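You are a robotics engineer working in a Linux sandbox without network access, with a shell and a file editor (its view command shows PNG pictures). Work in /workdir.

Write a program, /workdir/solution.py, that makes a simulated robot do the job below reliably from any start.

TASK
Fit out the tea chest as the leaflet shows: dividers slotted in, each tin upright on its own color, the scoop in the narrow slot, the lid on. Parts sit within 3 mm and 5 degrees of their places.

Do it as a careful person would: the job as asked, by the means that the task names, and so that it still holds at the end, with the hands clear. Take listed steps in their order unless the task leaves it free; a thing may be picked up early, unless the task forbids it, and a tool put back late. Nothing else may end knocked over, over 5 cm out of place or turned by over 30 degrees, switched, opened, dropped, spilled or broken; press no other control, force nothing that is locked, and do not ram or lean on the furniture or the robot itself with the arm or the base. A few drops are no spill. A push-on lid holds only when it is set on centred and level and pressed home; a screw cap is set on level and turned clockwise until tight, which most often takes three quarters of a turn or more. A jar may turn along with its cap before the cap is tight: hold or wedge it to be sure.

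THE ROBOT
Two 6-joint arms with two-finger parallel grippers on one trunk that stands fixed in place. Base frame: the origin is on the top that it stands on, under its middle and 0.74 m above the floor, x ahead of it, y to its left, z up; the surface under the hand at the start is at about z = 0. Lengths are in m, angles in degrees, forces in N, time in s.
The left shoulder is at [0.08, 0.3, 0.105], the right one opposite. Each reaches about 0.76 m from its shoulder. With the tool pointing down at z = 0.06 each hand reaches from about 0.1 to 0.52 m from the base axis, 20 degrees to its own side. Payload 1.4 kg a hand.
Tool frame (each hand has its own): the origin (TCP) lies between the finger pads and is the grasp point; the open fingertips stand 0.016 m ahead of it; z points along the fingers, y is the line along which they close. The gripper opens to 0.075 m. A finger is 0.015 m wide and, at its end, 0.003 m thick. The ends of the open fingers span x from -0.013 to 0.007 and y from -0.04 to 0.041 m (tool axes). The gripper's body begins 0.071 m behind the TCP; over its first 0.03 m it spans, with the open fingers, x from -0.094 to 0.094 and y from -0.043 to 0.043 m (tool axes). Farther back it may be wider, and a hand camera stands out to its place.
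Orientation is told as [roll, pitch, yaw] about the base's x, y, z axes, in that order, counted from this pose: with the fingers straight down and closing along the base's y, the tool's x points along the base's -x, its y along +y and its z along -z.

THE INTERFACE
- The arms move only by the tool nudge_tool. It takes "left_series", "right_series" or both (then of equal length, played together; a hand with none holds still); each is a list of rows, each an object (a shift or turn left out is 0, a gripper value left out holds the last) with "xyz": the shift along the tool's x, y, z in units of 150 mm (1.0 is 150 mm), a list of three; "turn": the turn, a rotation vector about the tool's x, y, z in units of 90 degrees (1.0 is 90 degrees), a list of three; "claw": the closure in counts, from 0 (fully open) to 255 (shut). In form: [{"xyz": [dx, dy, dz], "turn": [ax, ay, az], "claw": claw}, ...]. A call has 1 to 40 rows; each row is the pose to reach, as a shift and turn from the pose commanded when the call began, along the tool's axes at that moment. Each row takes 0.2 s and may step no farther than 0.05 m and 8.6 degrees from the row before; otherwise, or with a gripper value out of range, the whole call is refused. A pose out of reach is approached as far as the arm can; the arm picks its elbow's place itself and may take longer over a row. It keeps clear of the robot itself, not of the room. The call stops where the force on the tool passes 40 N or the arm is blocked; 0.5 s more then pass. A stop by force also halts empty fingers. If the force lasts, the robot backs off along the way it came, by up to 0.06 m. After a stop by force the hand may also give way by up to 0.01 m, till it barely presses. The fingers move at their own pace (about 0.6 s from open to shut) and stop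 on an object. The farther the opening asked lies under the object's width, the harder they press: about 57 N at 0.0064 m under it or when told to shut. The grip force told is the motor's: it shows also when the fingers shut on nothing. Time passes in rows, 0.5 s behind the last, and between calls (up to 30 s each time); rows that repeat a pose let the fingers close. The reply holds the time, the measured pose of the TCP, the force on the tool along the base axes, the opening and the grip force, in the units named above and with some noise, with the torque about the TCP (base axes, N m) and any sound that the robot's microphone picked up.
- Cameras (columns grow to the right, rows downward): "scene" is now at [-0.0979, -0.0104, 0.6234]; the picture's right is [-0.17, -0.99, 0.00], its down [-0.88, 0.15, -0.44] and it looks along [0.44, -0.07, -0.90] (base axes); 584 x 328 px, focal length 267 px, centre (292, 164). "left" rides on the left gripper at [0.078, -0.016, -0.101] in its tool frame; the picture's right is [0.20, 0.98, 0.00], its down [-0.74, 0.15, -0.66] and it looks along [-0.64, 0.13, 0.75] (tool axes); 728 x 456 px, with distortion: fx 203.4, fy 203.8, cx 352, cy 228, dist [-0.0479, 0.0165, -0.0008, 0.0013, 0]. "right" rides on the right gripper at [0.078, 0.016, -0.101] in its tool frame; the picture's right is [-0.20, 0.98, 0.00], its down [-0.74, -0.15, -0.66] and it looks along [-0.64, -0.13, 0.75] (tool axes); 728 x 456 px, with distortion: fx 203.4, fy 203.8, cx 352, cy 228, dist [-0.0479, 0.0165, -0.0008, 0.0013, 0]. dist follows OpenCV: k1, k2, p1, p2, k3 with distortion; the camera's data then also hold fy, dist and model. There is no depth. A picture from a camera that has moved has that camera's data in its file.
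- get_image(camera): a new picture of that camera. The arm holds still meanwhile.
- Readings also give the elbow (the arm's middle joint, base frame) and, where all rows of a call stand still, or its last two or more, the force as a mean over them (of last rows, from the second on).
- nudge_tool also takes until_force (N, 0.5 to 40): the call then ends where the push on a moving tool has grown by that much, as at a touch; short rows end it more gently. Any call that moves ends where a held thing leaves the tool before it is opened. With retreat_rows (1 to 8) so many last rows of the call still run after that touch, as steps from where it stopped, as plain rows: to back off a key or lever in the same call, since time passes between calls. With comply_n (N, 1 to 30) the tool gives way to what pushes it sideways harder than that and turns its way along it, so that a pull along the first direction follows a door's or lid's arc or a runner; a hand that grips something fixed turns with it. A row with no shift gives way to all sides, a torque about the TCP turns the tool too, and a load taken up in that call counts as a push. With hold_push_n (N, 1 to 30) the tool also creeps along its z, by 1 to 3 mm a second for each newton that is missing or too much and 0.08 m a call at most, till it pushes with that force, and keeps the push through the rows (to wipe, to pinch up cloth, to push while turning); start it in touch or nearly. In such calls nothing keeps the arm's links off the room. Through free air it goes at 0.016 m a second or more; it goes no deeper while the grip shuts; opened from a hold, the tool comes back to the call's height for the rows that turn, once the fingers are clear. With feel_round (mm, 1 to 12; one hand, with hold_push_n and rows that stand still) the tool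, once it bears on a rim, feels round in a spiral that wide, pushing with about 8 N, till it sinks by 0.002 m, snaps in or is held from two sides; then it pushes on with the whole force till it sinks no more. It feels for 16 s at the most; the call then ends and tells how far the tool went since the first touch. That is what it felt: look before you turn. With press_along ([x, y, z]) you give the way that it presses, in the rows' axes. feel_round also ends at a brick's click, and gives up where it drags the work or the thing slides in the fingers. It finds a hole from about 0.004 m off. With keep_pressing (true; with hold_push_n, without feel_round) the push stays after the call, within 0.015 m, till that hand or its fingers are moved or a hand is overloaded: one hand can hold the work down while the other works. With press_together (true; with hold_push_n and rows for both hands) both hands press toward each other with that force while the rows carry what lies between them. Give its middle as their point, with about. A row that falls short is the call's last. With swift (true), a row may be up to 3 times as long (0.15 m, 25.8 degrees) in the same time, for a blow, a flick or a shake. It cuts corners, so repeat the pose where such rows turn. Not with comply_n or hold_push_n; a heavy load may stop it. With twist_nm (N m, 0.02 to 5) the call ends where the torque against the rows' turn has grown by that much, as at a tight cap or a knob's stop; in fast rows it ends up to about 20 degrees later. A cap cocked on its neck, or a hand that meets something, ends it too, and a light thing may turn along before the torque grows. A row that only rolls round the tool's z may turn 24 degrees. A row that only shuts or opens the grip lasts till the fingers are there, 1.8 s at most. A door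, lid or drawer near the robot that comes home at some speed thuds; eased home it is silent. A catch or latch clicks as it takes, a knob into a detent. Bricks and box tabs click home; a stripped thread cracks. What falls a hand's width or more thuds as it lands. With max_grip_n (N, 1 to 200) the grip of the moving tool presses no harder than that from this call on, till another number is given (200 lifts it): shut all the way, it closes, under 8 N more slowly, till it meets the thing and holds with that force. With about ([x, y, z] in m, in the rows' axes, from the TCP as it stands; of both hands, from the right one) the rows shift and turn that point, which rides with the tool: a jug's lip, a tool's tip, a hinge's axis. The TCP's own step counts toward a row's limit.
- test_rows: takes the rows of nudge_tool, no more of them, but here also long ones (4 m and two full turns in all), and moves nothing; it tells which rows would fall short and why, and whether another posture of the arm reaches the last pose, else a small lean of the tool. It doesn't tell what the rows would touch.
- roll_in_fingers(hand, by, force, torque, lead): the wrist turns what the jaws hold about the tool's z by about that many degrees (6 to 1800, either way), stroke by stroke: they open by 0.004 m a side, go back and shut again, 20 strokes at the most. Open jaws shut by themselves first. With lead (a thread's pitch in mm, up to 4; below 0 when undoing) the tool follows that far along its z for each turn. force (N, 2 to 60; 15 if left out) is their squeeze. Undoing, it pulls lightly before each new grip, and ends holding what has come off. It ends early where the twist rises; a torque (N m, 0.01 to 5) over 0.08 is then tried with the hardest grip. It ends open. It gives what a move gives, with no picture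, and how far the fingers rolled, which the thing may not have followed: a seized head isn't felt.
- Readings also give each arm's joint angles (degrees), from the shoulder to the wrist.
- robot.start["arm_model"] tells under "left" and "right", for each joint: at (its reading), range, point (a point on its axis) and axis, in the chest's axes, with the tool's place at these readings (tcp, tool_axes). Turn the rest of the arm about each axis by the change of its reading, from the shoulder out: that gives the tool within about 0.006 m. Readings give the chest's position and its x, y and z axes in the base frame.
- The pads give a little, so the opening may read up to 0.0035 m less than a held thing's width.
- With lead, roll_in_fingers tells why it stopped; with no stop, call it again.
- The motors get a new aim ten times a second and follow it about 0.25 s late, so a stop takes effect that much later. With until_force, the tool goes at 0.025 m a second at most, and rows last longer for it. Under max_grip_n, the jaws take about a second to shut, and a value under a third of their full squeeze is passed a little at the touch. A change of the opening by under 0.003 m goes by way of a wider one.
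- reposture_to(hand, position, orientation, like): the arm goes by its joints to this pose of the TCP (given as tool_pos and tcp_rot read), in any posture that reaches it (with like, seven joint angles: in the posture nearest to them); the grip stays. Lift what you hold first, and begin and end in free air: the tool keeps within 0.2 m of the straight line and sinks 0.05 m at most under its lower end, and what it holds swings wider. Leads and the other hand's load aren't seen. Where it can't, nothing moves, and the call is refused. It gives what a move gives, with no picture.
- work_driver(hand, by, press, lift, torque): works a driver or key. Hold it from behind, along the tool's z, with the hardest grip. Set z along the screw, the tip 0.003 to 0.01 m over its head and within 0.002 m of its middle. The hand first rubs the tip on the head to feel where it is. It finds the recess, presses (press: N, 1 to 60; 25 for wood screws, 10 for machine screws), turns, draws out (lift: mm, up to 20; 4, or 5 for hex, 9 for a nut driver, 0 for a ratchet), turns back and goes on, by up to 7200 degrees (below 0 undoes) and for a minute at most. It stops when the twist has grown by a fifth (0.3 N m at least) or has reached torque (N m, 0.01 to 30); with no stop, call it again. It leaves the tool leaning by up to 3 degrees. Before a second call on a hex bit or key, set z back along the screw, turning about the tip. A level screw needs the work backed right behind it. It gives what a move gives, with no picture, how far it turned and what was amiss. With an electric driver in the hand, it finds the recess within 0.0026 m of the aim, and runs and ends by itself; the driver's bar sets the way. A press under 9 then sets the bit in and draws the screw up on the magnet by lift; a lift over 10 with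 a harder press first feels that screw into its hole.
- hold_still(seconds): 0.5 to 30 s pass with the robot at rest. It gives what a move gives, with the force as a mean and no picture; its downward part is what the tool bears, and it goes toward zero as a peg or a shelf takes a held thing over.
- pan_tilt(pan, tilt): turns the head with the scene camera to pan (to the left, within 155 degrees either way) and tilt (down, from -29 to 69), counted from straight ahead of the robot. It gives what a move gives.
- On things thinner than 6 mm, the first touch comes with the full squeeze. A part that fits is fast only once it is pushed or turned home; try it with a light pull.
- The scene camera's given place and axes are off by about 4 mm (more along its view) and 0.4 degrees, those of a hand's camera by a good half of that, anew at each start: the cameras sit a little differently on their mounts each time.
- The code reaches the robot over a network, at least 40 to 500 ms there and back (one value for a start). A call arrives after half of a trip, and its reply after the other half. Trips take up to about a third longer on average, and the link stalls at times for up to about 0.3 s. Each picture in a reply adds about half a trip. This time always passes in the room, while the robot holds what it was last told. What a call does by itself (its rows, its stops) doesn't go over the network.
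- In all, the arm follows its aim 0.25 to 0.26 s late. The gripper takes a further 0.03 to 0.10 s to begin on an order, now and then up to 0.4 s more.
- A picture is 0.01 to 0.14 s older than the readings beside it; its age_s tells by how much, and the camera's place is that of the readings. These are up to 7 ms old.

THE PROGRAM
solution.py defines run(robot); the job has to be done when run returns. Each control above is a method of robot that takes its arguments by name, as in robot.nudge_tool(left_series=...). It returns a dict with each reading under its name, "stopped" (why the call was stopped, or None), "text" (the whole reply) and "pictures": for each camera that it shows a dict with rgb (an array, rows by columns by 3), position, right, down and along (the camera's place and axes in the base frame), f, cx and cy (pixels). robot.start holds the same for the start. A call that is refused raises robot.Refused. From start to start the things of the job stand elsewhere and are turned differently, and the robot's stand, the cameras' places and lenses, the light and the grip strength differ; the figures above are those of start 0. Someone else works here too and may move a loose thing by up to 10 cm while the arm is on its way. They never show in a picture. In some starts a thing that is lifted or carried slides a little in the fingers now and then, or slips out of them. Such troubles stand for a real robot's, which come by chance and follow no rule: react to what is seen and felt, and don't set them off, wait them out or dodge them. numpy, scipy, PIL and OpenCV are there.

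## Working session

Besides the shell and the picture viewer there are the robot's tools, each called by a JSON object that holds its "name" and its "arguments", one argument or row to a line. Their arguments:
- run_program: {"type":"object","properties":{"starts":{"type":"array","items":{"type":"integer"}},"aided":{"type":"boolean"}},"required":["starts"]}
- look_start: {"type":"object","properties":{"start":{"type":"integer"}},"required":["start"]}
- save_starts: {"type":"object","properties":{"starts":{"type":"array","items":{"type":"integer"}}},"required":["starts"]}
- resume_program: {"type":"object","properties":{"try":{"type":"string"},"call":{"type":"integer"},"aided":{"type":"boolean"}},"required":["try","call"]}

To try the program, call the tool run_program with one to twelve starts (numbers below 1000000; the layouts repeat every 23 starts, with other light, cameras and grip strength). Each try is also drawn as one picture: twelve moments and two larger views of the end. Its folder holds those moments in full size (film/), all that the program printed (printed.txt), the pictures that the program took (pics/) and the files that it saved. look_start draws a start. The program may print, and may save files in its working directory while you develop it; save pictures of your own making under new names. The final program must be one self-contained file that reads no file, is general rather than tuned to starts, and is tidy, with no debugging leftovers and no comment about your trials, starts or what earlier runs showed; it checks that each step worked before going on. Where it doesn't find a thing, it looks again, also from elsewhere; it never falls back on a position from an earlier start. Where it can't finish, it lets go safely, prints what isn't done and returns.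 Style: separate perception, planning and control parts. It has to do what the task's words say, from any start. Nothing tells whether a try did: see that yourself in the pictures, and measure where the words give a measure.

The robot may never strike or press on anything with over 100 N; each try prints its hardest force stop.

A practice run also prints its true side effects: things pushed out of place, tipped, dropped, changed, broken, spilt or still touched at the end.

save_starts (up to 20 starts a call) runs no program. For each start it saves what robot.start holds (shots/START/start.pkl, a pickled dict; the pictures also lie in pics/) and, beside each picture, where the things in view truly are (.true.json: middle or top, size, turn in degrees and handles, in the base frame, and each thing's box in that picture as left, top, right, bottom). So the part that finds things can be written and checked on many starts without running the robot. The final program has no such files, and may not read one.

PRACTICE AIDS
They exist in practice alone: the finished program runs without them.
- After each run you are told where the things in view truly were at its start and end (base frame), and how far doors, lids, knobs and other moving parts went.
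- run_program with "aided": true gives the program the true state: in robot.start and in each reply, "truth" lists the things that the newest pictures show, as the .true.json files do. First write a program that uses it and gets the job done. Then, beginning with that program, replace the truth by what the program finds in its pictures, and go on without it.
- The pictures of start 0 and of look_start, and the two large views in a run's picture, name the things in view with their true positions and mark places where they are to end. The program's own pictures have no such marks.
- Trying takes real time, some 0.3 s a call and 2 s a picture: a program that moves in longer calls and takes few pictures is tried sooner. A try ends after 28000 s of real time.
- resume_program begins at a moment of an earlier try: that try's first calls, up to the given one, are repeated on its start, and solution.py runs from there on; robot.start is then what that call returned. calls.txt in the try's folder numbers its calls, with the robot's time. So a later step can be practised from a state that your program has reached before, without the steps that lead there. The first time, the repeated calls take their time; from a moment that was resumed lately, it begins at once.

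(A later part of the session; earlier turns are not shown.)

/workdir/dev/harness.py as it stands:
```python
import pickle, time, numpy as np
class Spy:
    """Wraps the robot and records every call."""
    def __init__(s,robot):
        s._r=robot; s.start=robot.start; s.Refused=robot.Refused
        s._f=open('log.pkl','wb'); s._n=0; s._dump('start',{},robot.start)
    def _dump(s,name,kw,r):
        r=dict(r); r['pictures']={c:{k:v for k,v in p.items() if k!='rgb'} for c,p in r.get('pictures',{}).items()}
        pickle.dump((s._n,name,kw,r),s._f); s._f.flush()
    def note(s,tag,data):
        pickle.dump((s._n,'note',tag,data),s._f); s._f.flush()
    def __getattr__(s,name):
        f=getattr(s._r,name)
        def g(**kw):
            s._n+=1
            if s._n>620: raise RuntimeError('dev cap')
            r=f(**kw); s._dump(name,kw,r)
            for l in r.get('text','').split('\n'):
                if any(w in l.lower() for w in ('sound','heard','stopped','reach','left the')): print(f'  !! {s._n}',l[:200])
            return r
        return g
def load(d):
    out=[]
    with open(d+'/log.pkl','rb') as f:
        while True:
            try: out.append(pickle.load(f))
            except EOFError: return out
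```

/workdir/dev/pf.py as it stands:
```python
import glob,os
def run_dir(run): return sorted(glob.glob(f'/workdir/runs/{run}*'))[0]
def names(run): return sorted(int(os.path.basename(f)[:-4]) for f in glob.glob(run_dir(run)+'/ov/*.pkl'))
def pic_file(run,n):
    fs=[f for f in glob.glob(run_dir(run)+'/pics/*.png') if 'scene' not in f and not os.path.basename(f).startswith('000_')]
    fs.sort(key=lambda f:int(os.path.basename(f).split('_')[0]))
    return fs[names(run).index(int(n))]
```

```bash
cd /workdir; ls; wc -l src/*.py; cat dev/wrapper.py; cat dev/lib.py | head -80
```

```text
dev
pics
runs
shots
solution.py
src
start0
view
   108 src/0_head.py
   328 src/1_parts.py
   228 src/1b_things.py
   258 src/2_perception.py
   303 src/2b_eyes.py
   297 src/3_planning.py
   333 src/4_control.py
   304 src/5_job.py
  2159 total
import sys; sys.path.insert(0,'/workdir/dev')
import debug
def run(robot): debug.go(robot)
"""dev: load the src parts as one module namespace"""
import glob, sys, types, pickle, json
sys.path.insert(0,'/workdir/dev')
def source(): return ''.join(l for f in sorted(glob.glob('/workdir/src/*.py')) for l in open(f) if '#DBG' not in l)
_ns={}
for _f in sorted(glob.glob('/workdir/src/*.py')): exec(compile(open(_f).read(),_f,'exec'),globals())
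from harness import load
from pf import pic_file, names, run_dir
np.set_printoptions(precision=3,suppress=True,linewidth=200)
def read_pose(r,h): return pose(Rotation.from_euler('xyz',r[h+'_tcp_rot'],degrees=True).as_matrix()@TOOL_DOWN,r[h+'_tool_pos'])
def true_pose(t): return upright(t['centre'][0],t['centre'][1],t['foot_top_z'][0],t['yaw']*DEG)
def run_views(d):
    L=load(d); fs=[f for f in sorted(glob.glob(d+'/pics/*.png'),key=lambda f:int(f.split('/')[-1].split('_')[0])) if not f.split('/')[-1].startswith('000_')]
    out=[]; last=None; i=0
    for n,name,kw,r in L:
        if name=='note': continue
        if 'left_tool_pos' in r: last=r
        if name=='get_image':
            c=kw['camera']; p=dict(r['pictures'][c]); p['rgb']=cv2.imread(fs[i])[:,:,::-1].copy(); v=View(p); v.name=fs[i].split('/')[-1][:-4]; v.cam=c; v.state=last; v.truth=r.get('truth'); v.pic=p; v.n=n
            if c!='scene': v.tool=read_pose(last,c); v.block_hand(v.tool,last[c+'_width'])
            out.append(v); i+=1
    return out
def overlay(v,items,scale=2,crop=None,blocked=None,gamma=1.0):
    im=(255*(v.pic['rgb'][:,:,::-1]/255.)**gamma).astype(np.uint8); im=cv2.resize(im,None,fx=scale,fy=scale,interpolation=cv2.INTER_CUBIC)
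    b=v.blocked if blocked is None else blocked
    cs,_=cv2.findContours(cv2.resize(b,im.shape[1::-1],interpolation=cv2.INTER_NEAREST),cv2.RETR_LIST,cv2.CHAIN_APPROX_SIMPLE); cv2.drawContours(im,cs,-1,(255,128,0),1)
    allp=[]
    for shape,T in items:
        e=shape.edges[~hidden_by(shape.solids,shape.edges[:,:3],carry(inverse(T),v.pose[:3,3]))]; e=np.vstack([e,lump_outlines(v,shape,T)]); e=e[v.shows(carry(T,e[:,:3]),b)]
        if not len(e): continue
        f,n,c=match_edges(v,e,T,1.5); u=v.pixels(carry(T,e[:,:3])); r=((u-f)*n).sum(1); allp.append(u)
        for p,x,k in zip(u,r,c):
            x0,y0=((p+0.5)*scale-0.5).round().astype(int); cv2.circle(im,(int(x0),int(y0)),1+(scale>3),(0,255,0) if abs(x)<0.7 and k>0.03 else (0,0,255),-1)
    if crop and allp:
        u=np.vstack(allp); c=(u.min(0)+u.max(0))/2; x0=int(np.clip(c[0]-crop[0]/2,0,v.size[0]-crop[0])*scale); y0=int(np.clip(c[1]-crop[1]/2,0,v.size[1]-crop[1])*scale); im=im[y0:y0+int(crop[1]*scale),x0:x0+int(crop[0]*scale)]
    elif crop: im=im[:int(crop[1]*scale),:int(crop[0]*scale)]
    im=im[::-1,::-1].copy() if v.cam!='scene' else im.copy()
    cv2.putText(im,v.name,(4,14),0,0.5,(0,255,255)); return im
def tile(ims,cols,out):
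    ims=list(ims)
    while len(ims)%cols: ims.append(np.zeros_like(ims[0]))
    cv2.imwrite(out,np.vstack([np.hstack(ims[i:i+cols]) for i in range(0,len(ims),cols)]))
def shot(i,c):
    s=pickle.load(open(f'/workdir/shots/{i}/start.pkl','rb')); v=View(s['pictures'][c]); v.pic=s['pictures'][c]; v.cam=c; v.name=f'{i}{c}'; v.state=s
    v.truth=json.load(open(f'/workdir/shots/{i}/pics/000_{c}.true.json'))['things']
    if c!='scene': v.tool=read_pose(s,c)
    return v
def multi(v,shape,guess,spread,n=12,seed=0,**kw):
    rng=np.random.default_rng(seed); best=None
    for k in range(n):
        f=fit_shape(v,shape,guess,spread,start=rng.normal(size=6)*np.array(spread)*0.6*(k>0),**kw)
        if best is None or f.points>best.points: best=f
    return best
def all_things(i):
    out=[]
    for c in ('scene','left','right'):
        for t in json.load(open(f'/workdir/shots/{i}/pics/000_{c}.true.json'))['things']:
            if not any(u['name']==t['name'] and u['centre']==t['centre'] for u in out): out.append(t)
    return out
def fill_truth(w,things):
    names={'tea chest':w.chest,'tea scoop':w.scoop,'tea chest lid':w.lid}
    for t in w.tins: names[t.name.replace(' tin',' tea tin')]=t
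    for t in things:
        if t['name'] in names: names[t['name']].move_to(true_pose(t))
        if t['name']=='long divider': w.rest.move_to(true_pose(t)@inverse(upright(0,REST_PITCH,REST_TOP)))
        if t['name']=='leaflet' and abs(t['centre'][1])<0.4 and not w.leaflets: w.leaflets=[Leaflet()]; w.leaflets[0].pose=upright(t['centre'][0]-0.0965,t['centre'][1])

def replay(run,n):
    """eyes, arm, view as they were when hand picture n was taken"""
    d=run_dir(run)
    eyes,side,p=pickle.load(open(f'{d}/ov/{n:03d}.pkl','rb')); arm=eyes.arms[side]
    p['rgb']=cv2.imread(pic_file(run,n))[:,:,::-1].copy()
    for a,b in zip(eyes.workplace.parts,Workplace().parts):
        for k,x in b.__dict__.items():
            if k not in('pose','contents','measured','refuted'): setattr(a,k,x)
    w=eyes.workplace
    for a in (w.chest,w.rest,*w.parts): a.__dict__.setdefault('measured',None)
    v=View(p); v.pic=p; v.cam=arm.name; v.name=f'{run}:{n}'; v.items=[]; v.pose=arm.tool@eyes.mounts[side]; v.block_hand(arm.tool,arm.width)
    return eyes,arm,v
```

```bash
cd /workdir; cat src/0_head.py src/1_parts.py src/1b_things.py
```

```text
"""Fits out the tea chest: dividers, tins, scoop and lid, in the leaflet's order.

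The scene camera finds the things roughly.  Every grasp and every fit is then steered by a hand
camera, which measures the part and the chest in the same picture, so that the errors of the
arm's readings drop out.  Poses are 4 x 4 matrices in the base frame; lengths are in metres.
"""
from collections import namedtuple
from functools import cached_property

import cv2
import numpy as np
from scipy.spatial.transform import Rotation

# ======================================================================================
# Geometry
# ======================================================================================

X, Y, Z = np.eye(3)
DEG = np.pi / 180
TOOL_DOWN = np.diag([-1.0, 1.0, -1.0])


def pose(rotation=None, position=None):
    result = np.eye(4)
    if rotation is not None:
        result[:3, :3] = rotation
    if position is not None:
        result[:3, 3] = position
    return result


def turn(vector):
    """Rotation matrix of a rotation vector."""
    return Rotation.from_rotvec(vector).as_matrix()


def turn_of(frame):
    """Rotation vector of a pose."""
    return Rotation.from_matrix(frame[:3, :3]).as_rotvec()


def upright(x=0.0, y=0.0, z=0.0, yaw=0.0):
    c, s = np.cos(yaw), np.sin(yaw)
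    return np.array([[c, -s, 0, x], [s, c, 0, y], [0, 0, 1, z], [0, 0, 0, 1.0]])


def yaw_of(frame):
    return np.arctan2(frame[1, 0], frame[0, 0])


def lean_of(frame):
    """Angle between a pose's z axis and the vertical."""
    return np.arccos(np.clip(frame[2, 2], -1, 1))


def inverse(frame):
    return pose(frame[:3, :3].T, -frame[:3, :3].T @ frame[:3, 3])


def carry(frame, points):
    """Points given in a frame, expressed in that frame's parent."""
    return np.asarray(points) @ frame[:3, :3].T + frame[:3, 3]


def shifted(frame, offset):
    return pose(frame[:3, :3], frame[:3, 3] + offset)


def blend(start, end, share):
    """The pose that lies a share of the way from start to end."""
    rotation = start[:3, :3] @ turn(share * turn_of(inverse(start) @ end))
    return pose(rotation, start[:3, 3] + share * (end[:3, 3] - start[:3, 3]))


def gap_between(a, b):
    """Distance and angle between two poses."""
    return np.linalg.norm(a[:3, 3] - b[:3, 3]), np.linalg.norm(turn_of(inverse(a) @ b))


def stray(points, a, b):
    """How far apart sideways the points of a thing lie at two of its poses."""
    return np.linalg.norm((carry(a, points) - carry(b, points))[:, :2], axis=1).max()


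def nearest_rotation(matrix):
    u, _, v = np.linalg.svd(matrix)
    return u @ v


def grid(xs, ys, zs):
    return np.stack(np.meshgrid(xs, ys, zs, indexing="ij"), -1).reshape(-1, 3).astype(float)


def circle(radius, z, count=48):
    angles = np.arange(count) * 2 * np.pi / count
    return np.stack([radius * np.cos(angles), radius * np.sin(angles), np.full(count, z)], 1)


def box(x0, x1, y0, y1, z0, z1):
    return np.sort([[x0, y0, z0], [x1, y1, z1]], 0)


def corners(solid):
    return grid(*solid.T)


def ramp(values, low, high):
    return np.clip((values - low) / (high - low), 0, 1)

# ======================================================================================
# What the things look like.  Each has its origin in the middle of its foot.
# ======================================================================================

FLOOR, LEDGE, RIM = 0.008, 0.039, 0.046      # heights in the chest
PITCH, CELLS_Y, SLOT_Y = 0.057, 0.022, -0.0587
TIN_RADIUS, TIN_TOP, TIN_HEIGHT = 0.0235, 0.0219, 0.060      # the top's radius is that of its colour
DIVIDER_HEIGHT, DIVIDER_HALF = 0.038, 0.0025
REST_PITCH, REST_TOP = 0.036, 0.008
LID_TOP, KNOB_TOP, KNOB_RADIUS = 0.0415, 0.064, 0.011
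HANDLE_HALF, HANDLE_TOP, BOWL = 0.0065, 0.017, 0.019      # the scoop's bowl begins at that x

# The leaflet's cells, as (column, row), in the order of its steps.
CELLS = {"blue": (1, 1), "green": (0, 1), "red": (-1, 1),
         "black": (1, -1), "purple": (0, -1), "yellow": (-1, -1)}

# Mixes of red, green and blue (relative to the table) in which a thing stands out.  Those of the
# colours are zero or less for the table, for steel and for white.
PALE = np.array([1, 1, 1]) / 3
TINTS = {"red": np.array([0.9, -0.5, -0.4]), "green": np.array([-0.85, 1.0, -0.2]),
         "blue": np.array([-0.9, 0.0, 0.66]), "yellow": np.array([0.4, 0.4, -0.8]),
         "purple": np.array([0.2, -1.0, 0.68]), "black": -PALE,
         "scoop": np.array([1.0, 0.1, -1.1])}
IN_SHADOW = 0.6      # leniency for edges that a shadow can turn from light to dark


def cell_centre(colour):
    column, row = CELLS[colour]
    return np.array([column * PITCH, CELLS_Y + row * PITCH / 2])


def line(start, end, side, tint=PALE, leniency=0.0, spacing=0.004):
    """Samples of a straight edge, one row each: place, direction, the side on which the tint is
    stronger, the tint, and how much any other change of colour counts as well."""
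    start, end = np.array(start, float), np.array(end, float)
    length = np.linalg.norm(end - start)
    along = (end - start) / length
    count = int(length / spacing) + 1
    trim = min(0.0015, length / 3)
    steps = np.linspace(trim, length - trim, count) if count > 1 else np.array([length / 2])
    rest = np.tile(np.r_[along, side, tint, leniency], (count, 1))
    return np.hstack([start + steps[:, None] * along, rest])


def rectangle(x, y, z, half_x, half_y, tint=PALE, leniency=0.0):
    """A level outline whose inside has more of the tint."""
    return np.vstack(
        [line([x - half_x, y + s * half_y, z], [x + half_x, y + s * half_y, z], -s * Y, tint, leniency)
         for s in (-1, 1)] +
        [line([x + s * half_x, y - half_y, z], [x + s * half_x, y + half_y, z], -s * X, tint, leniency)
         for s in (-1, 1)])


def loop(points, tint, side=None, spacing=0.003):
    """A level, closed curve that has more of the tint inside, or on the given side."""
    points = np.vstack([points, points[:1]])
    ends = np.r_[0, np.cumsum(np.linalg.norm(np.diff(points, axis=0), axis=1))]
    marks = np.linspace(0, ends[-1], round(ends[-1] / spacing), endpoint=False)
    places = np.column_stack([np.interp(marks, ends, column) for column in points.T])
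    along = np.roll(places, -1, 0) - np.roll(places, 1, 0)
    along /= np.linalg.norm(along, axis=1, keepdims=True)
    sides = np.cross(Z, along) if side is None else np.tile(side, (len(places), 1))
    return np.hstack([places, along, sides, np.tile(np.r_[tint, 0], (len(places), 1))])


def oval(x0, x1, half_y, z, corner):
    """Points round a level rectangle with round corners."""
    rim = carry(upright(yaw=np.pi / 32), circle(corner, z, 32))
    rim[:, 0] += np.where(rim[:, 0] > 0, x1 - corner, x0 + corner)
    rim[:, 1] += np.where(rim[:, 1] > 0, half_y - corner, corner - half_y)
    return rim


def rounded_block(x0, x1, half_y, height, corner, bevels):
    """Points on a block with round corners and softened lower and upper edges."""
    rims = []
    for angle in np.linspace(0, np.pi / 2, 4):
        for bevel, face, way in zip(bevels, (0, height), (1, -1)):
            inset, rise = bevel * (1 - np.sin(angle)), bevel * (1 - np.cos(angle))
            rims.append(oval(x0 + inset, x1 - inset, half_y - inset, face + way * rise, corner - inset))
    return np.vstack(rims)


class Shape:
    """A thing's look: fixed edges, rounded lumps (points, tint) whose outlines depend on the
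    view, and the boxes that hide its edges."""

    def __init__(self, edges=(), lumps=(), solids=()):
        self.edges = np.vstack([np.zeros((0, 13)), *edges])
        self.lumps = list(lumps)
        self.solids = np.array(solids).reshape(-1, 2, 3)

    def moved(self, frame):
        """The same shape set into another by a pose that turns it by quarter turns only."""
        edges = self.edges.copy()
        edges[:, :3] = carry(frame, edges[:, :3])
        edges[:, 3:6] = edges[:, 3:6] @ frame[:3, :3].T
        edges[:, 6:9] = edges[:, 6:9] @ frame[:3, :3].T
        return Shape([edges], [(carry(frame, points), tint) for points, tint in self.lumps],
                     [np.sort(carry(frame, solid), 0) for solid in self.solids])

    def __add__(self, other):
        return Shape([self.edges, other.edges], self.lumps + other.lumps,
                     [*self.solids, *other.solids])


def chest_shape(filled=()):
    """The chest; the patches of the filled cells are covered."""
    inner, back, front, groove = 0.0832, 0.0767, -0.0327, 0.003
    lip_x, lip_y, slot_half = 0.0899, 0.0834, 0.018
    top = RIM - 0.0004
    edges = [rectangle(0, 0, top, lip_x, lip_y),
             rectangle(0, 0, LEDGE, 0.095, 0.0885, -PALE),
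             rectangle(0, 0, 0, 0.095, 0.0885, -PALE),
             rectangle(0, SLOT_Y, top, inner, slot_half, -PALE)]
    for colour in CELLS:
        if colour not in filled:
            edges += [rectangle(*cell_centre(colour), FLOOR, 0.0222, 0.0222),
                      rectangle(*cell_centre(colour), FLOOR, 0.0195, 0.0195, -PALE)]
    walls = [(s * X, s * inner * X, Y, [front, CELLS_Y, back]) for s in (-1, 1)]
    walls += [(s * Y, y * Y, X, [-inner, -PITCH / 2, PITCH / 2, inner])
              for s, y in ((1, back), (-1, front))]
    for out, face, along, stops in walls:
        for i, (a, b) in enumerate(zip(stops, stops[1:])):
            a, b = a + groove * (i > 0), b - groove * (i < len(stops) - 2)
            edges.append(line(face + a * along + top * Z, face + b * along + top * Z, out))
        for stop in stops[1:-1]:
            for s in (-1, 1):
                mouth = face + (stop + s * groove) * along + top * Z
                edges += [line(mouth, mouth + 0.004 * out, s * along),
                          line(mouth, mouth - 0.033 * Z, s * along)]
    solids = [box(-0.095, 0.095, -0.0885, 0.0885, 0, FLOOR),
              box(-lip_x, lip_x, back, lip_y, 0, top),
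              box(-lip_x, lip_x, SLOT_Y + slot_half, front, 0, top),
              box(-lip_x, lip_x, -lip_y, SLOT_Y - slot_half, 0, top)]
    for s in (-1, 1):
        solids += [box(s * inner, s * lip_x, -lip_y, lip_y, 0, top),
                   box(s * lip_x, s * 0.095, -0.0885, 0.0885, 0, LEDGE),
                   box(-0.095, 0.095, s * lip_y, s * 0.0885, 0, LEDGE)]
    return Shape(edges, solids=solids)


def divider_shape(half_length, top_notches=(), bottom_notches=()):
    """On top, a darker strip of end grain shows at each end and beside each notch."""
    half, top, notch, grain = DIVIDER_HALF, DIVIDER_HEIGHT, 0.0029, 0.00125

    def pieces(notches):
        stops = [-half_length] + [x + s * notch for x in notches for s in (-1, 1)] + [half_length]
        return list(zip(stops[::2], stops[1::2]))

    def across(x, side):
        return line([x, -half, top], [x, half, top], side * X, PALE, IN_SHADOW, 0.002)

    edges, solids = [], [box(-half_length, half_length, -half, half, top / 2 - 0.001, top / 2 + 0.001)]
    for a, b in pieces(top_notches):
        edges += [line([a, s * half, top], [b, s * half, top], -s * Y, PALE, IN_SHADOW, 0.002) for s in (-1, 1)]
        edges += [across(x + s * inset, s) for x, s in ((a, 1), (b, -1)) for inset in (0, grain)]
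        solids.append(box(a, b, -half, half, top / 2, top))
    for a, b in pieces(bottom_notches):
        edges += [line([a, s * half, 0], [b, s * half, 0], Z, leniency=1) for s in (-1, 1)]
        solids.append(box(a, b, -half, half, 0, top / 2))
    for x in bottom_notches:
        edges += [across(x + s * (notch + inset), s * side) for s in (-1, 1) for inset, side in ((0, -1), (grain, 1))]
    return Shape(edges, solids=solids)


def rest_shape():
    edges = [rectangle(0, 0, z, 0.055, 0.05, -PALE, IN_SHADOW) for z in (0.001, REST_TOP - 0.001)]
    return Shape(edges, solids=[box(-0.055, 0.055, -0.05, 0.05, 0, REST_TOP - 0.001)])


def tin_shape(colour):
    """The colour shows on top, and between the steel of the cap and that of the foot."""
    rings = [(TIN_TOP, TIN_HEIGHT, None), (0.0234, 0.0445, -Z), (0.0233, 0.0048, Z)]
    core = [box(-x, x, -y, y, 0, TIN_HEIGHT - 0.001) for x, y, _ in circle(TIN_RADIUS + 0.0002, 0, 32)[1:8]]
    return Shape([loop(circle(radius, z, 96), TINTS[colour], side) for radius, z, side in rings], solids=core)


def scoop_shape():
    tint = TINTS["scoop"]
    handle = rounded_block(-0.075, BOWL + 0.004, HANDLE_HALF, HANDLE_TOP, 0.0035, (0.003, 0.0007))
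    bowl = rounded_block(BOWL, 0.075, 0.015, 0.018, 0.0125, (0.0085, 0.0003))
    return Shape([loop(oval(BOWL + 0.0026, 0.0726, 0.0125, 0.0184, 0.011), -PALE)], [(handle, tint), (bowl, tint)])


def lid_shape():
    edges = [rectangle(0, 0, LID_TOP, 0.0713, 0.0648),
             rectangle(0, 0, 0.04, 0.095, 0.0885, leniency=1),
             rectangle(0, 0, 0, 0.095, 0.0885, -PALE)]
    return Shape(edges, solids=[box(-0.095, 0.095, -0.0885, 0.0885, 0, 0.04)])


# A pattern lists likenesses, each with a weight and the spots where it is expected.


def frame_spots(half_x, half_y, z, count=9):
    xs, ys = np.linspace(-half_x, half_x, count), np.linspace(-half_y, half_y, count)
    return np.vstack([grid(xs, [-half_y, half_y], [z]), grid([-half_x, half_x], ys[1:-1], [z])])


def chest_pattern(filled=()):
    pattern = [("bright", 0.6, frame_spots(0.087, 0.081, RIM)),
               ("bright", 0.2, grid(np.linspace(-0.07, 0.07, 8), [-0.0367], [RIM])),
               ("bright", -0.6, frame_spots(0.094, 0.088, LEDGE + 0.002)),
               ("bright", -0.2, grid(np.linspace(-0.07, 0.07, 8), [SLOT_Y], [RIM]))]
    for colour in CELLS:
        spots = circle(0.016, FLOOR + TIN_HEIGHT * (colour in filled), 8)
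        pattern.append((colour, 0.17, spots + np.r_[cell_centre(colour), 0]))
    return pattern


def divider_pattern(rows, foot):
    """Dividers that stand side by side at a height, each given by its half length and its y."""
    top = foot + DIVIDER_HEIGHT
    tops = np.vstack([grid(np.arange(0.004 - half, half, 0.009), [y], [top]) for half, y in rows])
    ends = np.vstack([grid([-half - 0.014, -half - 0.007, half + 0.007, half + 0.014], [y], [top])
                      for half, y in rows])
    return [("bright", 1.3, tops), ("bright", -1.0, np.vstack([tops + 0.008 * Y, tops - 0.008 * Y])),
            ("bright", -0.3, ends), ("maple", 0.2, tops)]


def rest_pattern(rows):
    plate = grid(np.linspace(-0.048, 0.048, 6), [-0.046, -0.018, 0.018, 0.046], [REST_TOP])
    if rows:
        return divider_pattern(rows, REST_TOP) + [("walnut", 0.3, plate)]
    return [("walnut", 1.0, plate), ("walnut", -1.0, frame_spots(0.064, 0.059, REST_TOP))]


def tin_pattern(colour):
    """A tin's top: a white label between two segments of its colour."""
    label = grid(np.linspace(-0.013, 0.013, 5), [-0.002, 0.002], [TIN_HEIGHT])
    segments = np.vstack([grid([-0.009, 0, 0.009], [-0.014, 0.014], [TIN_HEIGHT]),
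                          grid([0], [-0.018, 0.018], [TIN_HEIGHT])])
    contrast = {"black": 0.7, "yellow": 0.1}.get(colour, 0.3)
    return [("bright", contrast, label), ("bright", -contrast, segments), (colour, 1.1 - contrast, segments),
< truncated 38 characters >lour, -0.4, circle(0.03, TIN_HEIGHT, 12))]


def scoop_pattern():
    handle, bowl = np.arange(-0.07, 0.012, 0.008), np.arange(0.028, 0.07, 0.008)
    flanks = grid(handle, [-0.015, 0.015], [0.008])
    around = np.vstack([grid(bowl, [-0.025, 0.025], [0.008]), grid([-0.085, 0.085], [-0.004, 0, 0.004], [0.008])])
    return [("warm", 0.9, grid(handle, [-0.002, 0.002], [0.012])), ("warm", -0.9, flanks),
            ("warm", 0.55, grid(bowl, [-0.011, 0, 0.011], [0.012])), ("warm", -0.55, around),
            ("table", 0.25, grid(handle, [-0.025, 0.025], [0]))]


def lid_pattern():
    inlay, border = frame_spots(0.066, 0.0595, LID_TOP), frame_spots(0.077, 0.0705, LID_TOP)
    return [("bright", 0.6, inlay), ("bright", -0.6, border), ("maple", 0.2, inlay), ("walnut", 0.3, border),
            ("walnut", 0.2, frame_spots(0.089, 0.0825, 0.04))]


def leaflet_pattern():
    def on_sheet(ys, zs):
        spots = grid([0], ys, zs)
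        return spots + 0.5 * spots[:, 2:] * X

    across, up = np.linspace(-0.18, 0.18, 12), np.linspace(0.02, 0.16, 6)
    return [("white", 0.4, on_sheet(across, [0.012])), ("white", -0.4, grid([-0.012], across, [0])),
            ("white", 0.6, on_sheet([-0.2, -0.19, 0.19, 0.2], up)),
            ("white", -0.6, on_sheet([-0.232, -0.222, 0.222, 0.232], up))]


# A finger's section at several depths along the tool: (z, thickness, least x, greatest x).
FINGER = [(0.016, 0.003, -0.008, 0.007), (-0.010, 0.0078, -0.027, 0.008),
          (-0.050, 0.024, -0.062, 0.009), (-0.072, 0.025, -0.094, 0.009)]
HAND_BODY = box(-0.094, 0.012, -0.047, 0.047, -0.105, -0.065)
HAND_MOTOR = box(-0.078, -0.010, -0.034, 0.034, -0.20, -0.105)
HAND_CAMERA = box(0.062, 0.100, -0.036, 0.036, -0.125, -0.088)


def finger_pieces(opening):
    """The corner points of the convex pieces of both fingers, in the tool frame."""
    pieces = []
    for side in (-1, 1):
        sections = [grid([x0, x1], [side * opening / 2, side * (opening / 2 + thick)], [z])
                    for z, thick, x0, x1 in FINGER]
        pieces += [np.vstack(pair) for pair in zip(sections, sections[1:])]
    return pieces


def finger_shape(side):
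    """The outline of the open fingers as the camera of that hand sees it."""
    lines = [([-0.0432, 0.0376, -0.046], [-0.0076, 0.0376, 0.016], Y),
             ([-0.0424, -0.0374, -0.0362], [-0.0069, -0.0374, 0.012], -Y),
             ([-0.002, 0.0277, -0.0706], [-0.002, 0.0013, -0.0706], -Z)]
    for s in (-1, 1):
        lines += [([0.007, s * 0.0424, -0.009], [0.007, s * 0.0604, -0.053], -s * Y),
                  ([0.007, s * 0.04, 0.0098], [0.007, s * 0.04285, -0.006], -s * Y)]
    mirror = np.array([1, -side, 1])
    return Shape([line(mirror * a, mirror * b, mirror * dark, -PALE, spacing=0.002) for a, b, dark in lines])


def finger_points(opening):
    depths = [0.016, 0.012, 0.008, 0.004, 0, -0.005, -0.01, -0.016, -0.023, -0.031, -0.04, -0.05, -0.06]
    table = np.array(FINGER[::-1])
    points = []
    for z in depths:
        thick, x0, x1 = (np.interp(z, table[:, 0], column) for column in table.T[1:])
        ys = np.outer([-1, 1], [opening / 2, opening / 2 + thick]).ravel()
        points.append(grid(np.linspace(x0, x1, 4), ys, [z]))
    return np.vstack(points)


def hull_points(solid, spacing):
    """Points on the faces of a box."""
    points = grid(*[np.linspace(a, b, int(np.ceil((b - a) / spacing)) + 1) for a, b in solid.T])
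    return points[np.isclose(points[:, None], solid).any((1, 2))]


HAND_POINTS = np.vstack([hull_points(solid, 0.04) for solid in (HAND_BODY, HAND_MOTOR, HAND_CAMERA)])
ARM_RADIUS, OWN_MARGIN = 0.035, 0.014      # the robot keeps that margin from its own parts


def block(solid, rounding=0.0):
    """A box with rounded upright edges, as middle, half sizes and that radius."""
    return np.r_[solid.mean(0), np.ptp(solid, axis=0) / 2, rounding]


def post(radius, z0, z1):
    return block(box(-radius, radius, -radius, radius, z0, z1), radius)


TRUNK = [(upright(), np.array([post(0.025, 0, 0.7), post(0.045, 0, 0.05)]))] + [
    (upright(0.06, y), np.array([post(0.042, 0, 0.14), block(box(-0.047, 0.047, -0.111, 0.111, -0.01, 0.055))]))
    for y in (-0.3, 0.3)]

# ======================================================================================
# The things of the job
# ======================================================================================


class Thing:
    """Something on the table.  What stands in it (parts with their seats) moves along with it.

    A search for its pattern tries the given yaws.  From one score on the thing is likely to be there,
    and from another, to which its edges add, it is sure to be.  A fit of its shape in a new place
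    needs enough support, and is checked against its lookalike poses.  A slim thing doesn't tell its
    own distance and lean well.
    """

    yaws, likely, sure, errors = np.radians(range(0, 360, 4)), 0.85, 1.27, (0.0005, 0.3 * DEG)
    turns, lookalikes, enough, slim = (0,), [], 0.55, False
    name = shape = pattern = blocks = landmarks = None

    def __init__(self):
        self.pose = None
        self.contents = {}
        self.measured = None      # where a hand's camera last found it
        self.refuted = []      # places where it was sought in vain since then

    @property
    def top(self):
        return (self.blocks[:, 2] + self.blocks[:, 5]).max()

    def move_to(self, frame):
        self.pose = frame
        for part, seat in self.contents.items():
            part.pose = None if frame is None else frame @ seat @ part.offset
            part.measured = part.measured if frame is None else part.pose

    def alike(self, frame):
        """Of the poses that look like the given one, the one turned most like the thing's."""
        return max((frame @ upright(yaw=yaw) for yaw in self.turns), key=lambda f: f[:3, 0] @ self.pose[:3, 0])

    def bodies(self, frame):
        """Points on each of the thing's blocks."""
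        return [carry(frame, row[:3] + (np.vstack([circle(row[6], z, 12) for z in (-row[5], 0, row[5])]) if row[6]
                                        else hull_points(np.array([-row[3:6], row[3:6]]), 0.02)))
                for row in self.blocks]

    def outline(self, frame):
        return np.vstack(self.bodies(frame))


class Chest(Thing):
    name, errors = "chest", (0.0006, 0.25 * DEG, 0.0006, 0.15 * DEG)
    blocks = np.array([block(solid) for solid in chest_shape().solids])

    @property
    def tins(self):
        return [part for part in self.contents if isinstance(part, Tin)]

    @property
    def shape(self):
        return sum((part.shape.moved(seat) for part, seat in self.contents.items() if isinstance(part, Divider)),
                   chest_shape([tin.colour for tin in self.tins]))

    @property
    def landmarks(self):
        """The tops of its tins, which can be picked out from much farther off than its own edges."""
        tops = [loop(carry(self.contents[tin] @ tin.offset, circle(TIN_TOP, TIN_HEIGHT)), TINTS[tin.colour])
                for tin in self.tins]
        return Shape(tops) if len(tops) > 1 else None

    @property
    def walls(self):
        """The boxes that hide what goes into it."""
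        return np.vstack([self.shape.solids] + [tin.shape.moved(tin.seat).solids for tin in self.tins])

    @property
    def pattern(self):
        return chest_pattern([tin.colour for tin in self.tins])

    @property
    def sure(self):
        return 1.2 - 0.03 * len(self.tins)


class Rest(Thing):
    name, yaws, errors = "divider rest", np.radians(range(0, 360, 2)), (0.001, 0.5 * DEG)
    sure, enough = 1.2, 0.45
    blocks = np.array([block(box(-0.055, 0.055, -0.05, 0.05, 0, REST_TOP))]
                      + [block(box(s * 0.032, s * 0.05, -0.045, 0.045, 0, 0.02)) for s in (-1, 1)])

    @property
    def shape(self):
        return sum((part.shape.moved(seat) for part, seat in self.contents.items()), rest_shape())

    @property
    def lookalikes(self):
        """It looks much the same when turned about the middle of what stands in it."""
        rows = [seat[1, 3] for seat in self.contents.values()]
        return [upright(0, min(rows) + max(rows), 0, np.pi)] if rows else []

    @property
    def pattern(self):
        return rest_pattern([(part.half_length, seat[1, 3]) for part, seat in self.contents.items()])


class Leaflet(Thing):
    name, yaws, pattern = "leaflet", np.radians(range(-12, 13, 3)), leaflet_pattern()
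    blocks = np.array([block(box(0.5 * z, 0.19, -0.21, 0.21, z, z + 0.03)) for z in np.arange(0, 0.26, 0.03)])


class Part(Thing):
    """A thing that goes into the chest, where it sinks by its depth into its seat.

    It looks the same after each of its turns.  The fingers come to it with the given opening and
    find it that wide.  Play is how well it must be lined up to go in.
    Give is how far it may slide in the fingers (shifts and turns in the tool's axes), and trust
    the weight of each new look at it there.  Leeway is how far it may lie from its seat (in its
    own axes), and tolerance how far it is left lying.
    """

    turns, depth, rise, relay_cost = (0, np.pi), RIM - FLOOR, 0.045, 2.5
    jitter, trust, tolerance = 0.8, 0.0, 0.002
    give = np.array([0.004, 0.00005, 0.004, 0.05 * DEG, 5 * DEG, 0.05 * DEG])
    leeway = np.array([0.002, 0.002, 0.0002, 0.2 * DEG, 0.2 * DEG, 2 * DEG])
    seat = width = opening = play = None
    offset = upright()      # from its seat in the chest or the rest, as measured last

    def is_home(self):
        distance, angle = gap_between(self.offset, upright())
        return distance < self.tolerance and angle < 3 * DEG

    def set_grips(self, x, z, yaws, tilts):
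        """Tool poses with their costs.  The middle of the fingers' last 16 mm is at (x, 0, z);
        the hand's camera is toward the yaw, and the hand leans that way by the tilt."""
        self.grips = np.array([upright(x, 0, z, yaw * DEG) @ pose(turn(tilt * DEG * Y) @ np.diag([1.0, -1, -1]))
                               @ pose(position=-0.008 * Z) for yaw in yaws for tilt in tilts])
        self.grip_costs = [(tilt / (24 if tilt > 0 else 16)) ** 2 for _ in yaws for tilt in tilts]


class Divider(Part):
    width, opening, play = 2 * DIVIDER_HALF, 0.028, 0.002
    jitter, tolerance, relay_cost, enough, slim = 0.3, 0.0025, 12, 0.4, True
    errors, lookalikes = (0.008, 5 * DEG), [upright(y=y) for y in (-0.0035, 0.0035)]
    leeway = np.array([0.002, 0.001, 0.0001, DEG, 0.05 * DEG, DEG])

    def __init__(self, name, half_length, grip_x, seat, **notches):
        super().__init__()
        self.name, self.half_length, self.seat = name, half_length, seat
        self.shape, self.pattern = divider_shape(half_length, **notches), divider_pattern([(half_length, 0)], 0)
        self.blocks = np.array([block(box(-half_length, half_length, -DIVIDER_HALF, DIVIDER_HALF,
                                          0, DIVIDER_HEIGHT))])
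        self.set_grips(grip_x, DIVIDER_HEIGHT - 0.016, [0], range(-24, 37, 6))


class Tin(Part):
    width, opening, play, trust = 2 * TIN_RADIUS, 0.068, 0.0013, 0.5
    turns, yaws, errors = tuple(np.radians(range(0, 360, 15))), np.radians(range(0, 180, 15)), (0.001, DEG)
    blocks = np.array([post(TIN_RADIUS, 0, TIN_HEIGHT)])
    upper_part = np.vstack([circle(TIN_RADIUS, z, 16) for z in (0.035, TIN_HEIGHT)])

    def __init__(self, colour):
        super().__init__()
        self.name, self.colour, self.seat = colour + " tin", colour, upright(*cell_centre(colour), FLOOR)
        self.shape, self.pattern = tin_shape(colour), tin_pattern(colour)
        self.sure = {"black": 1.27, "yellow": 1.2}.get(colour, 1.1)
        self.set_grips(0, TIN_HEIGHT - 0.009, [0], range(-12, 49, 6))


class Scoop(Part):
    name, shape, pattern, likely = "scoop", scoop_shape(), scoop_pattern(), 0.91
    width, opening, play, slim = 2 * HANDLE_HALF, 0.036, 0.002, True
    turns, seat, errors, rise = (0,), upright(0, SLOT_Y, FLOOR), (0.002, 3 * DEG), 0.072
    blocks = np.array([block(box(-0.075, BOWL, -HANDLE_HALF, HANDLE_HALF, 0, HANDLE_TOP)),
                       block(box(BOWL, 0.075, -0.015, 0.015, 0, 0.018))])

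    def __init__(self):
        super().__init__()
        self.set_grips(0, 0.0155, [0, 180], range(-12, 31, 6))


class Lid(Part):
    name, shape, pattern, likely, sure = "lid", lid_shape(), lid_pattern(), 0.95, 1.4
    width, opening = 2 * KNOB_RADIUS, 0.05
    yaws, seat, depth = np.radians(range(0, 180, 4)), upright(0, 0, LEDGE), FLOOR + TIN_HEIGHT - LEDGE
    lookalikes, relay_cost = [upright(yaw=np.pi / 2)], 6
    give = np.array([0.003, 0.001, 0.003, 2 * DEG, 3 * DEG, 3 * DEG])
    blocks = np.array([block(box(-0.095, 0.095, -0.0885, 0.0885, 0, LID_TOP)), post(KNOB_RADIUS, LID_TOP, KNOB_TOP)])

    def __init__(self):
        super().__init__()
        self.set_grips(0, KNOB_TOP - 0.009, range(0, 180, 30), range(-8, 33, 8))

    def is_home(self):
        """A lid that lies level and below the top of the lip is held in place by it."""
        x, y, z = self.offset[:3, 3]
        return z < 0.0025 and lean_of(self.offset) < 1.3 * DEG and np.hypot(x, y) < 0.007


class Workplace:
    """All things, as far as their places are known."""

    def __init__(self):
        self.chest, self.rest, self.leaflets = Chest(), Rest(), []
        self.dividers = [Divider("long divider", 0.086, 0, upright(0, CELLS_Y, FLOOR),
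                                 top_notches=(-PITCH / 2, PITCH / 2))]
        self.dividers += [Divider(f"{order} short divider", 0.0575, -0.02,
                                  upright(s * PITCH / 2, CELLS_Y, FLOOR, np.pi / 2), bottom_notches=(0,))
                          for order, s in (("first", -1), ("second", 1))]
        self.rest.contents = {part: upright(0, (1 - i) * REST_PITCH, REST_TOP)
                              for i, part in enumerate(self.dividers)}
        self.tins = [Tin(colour) for colour in CELLS]
        self.scoop, self.lid = Scoop(), Lid()
        self.parts = self.dividers + self.tins + [self.scoop, self.lid]

    def others(self, skip=None):
        """The things whose places are known."""
        return [thing for thing in (self.chest, self.rest, *self.leaflets, *self.parts)
                if thing is not skip and thing.pose is not None]

    def obstacles(self, skip=None):
        """Things count where they are known to be, or else where they were measured last."""
        things = (self.chest, self.rest, *self.leaflets, *self.parts)
        places = [(thing.measured if thing.pose is None else thing.pose, thing.blocks)
                  for thing in things if thing is not skip]
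        return [(frame, blocks) for frame, blocks in places if frame is not None]

    def holder(self, part):
        """The chest or the rest that a part stands in, else the part itself."""
        return next((thing for thing in (self.chest, self.rest) if part in thing.contents), part)
```

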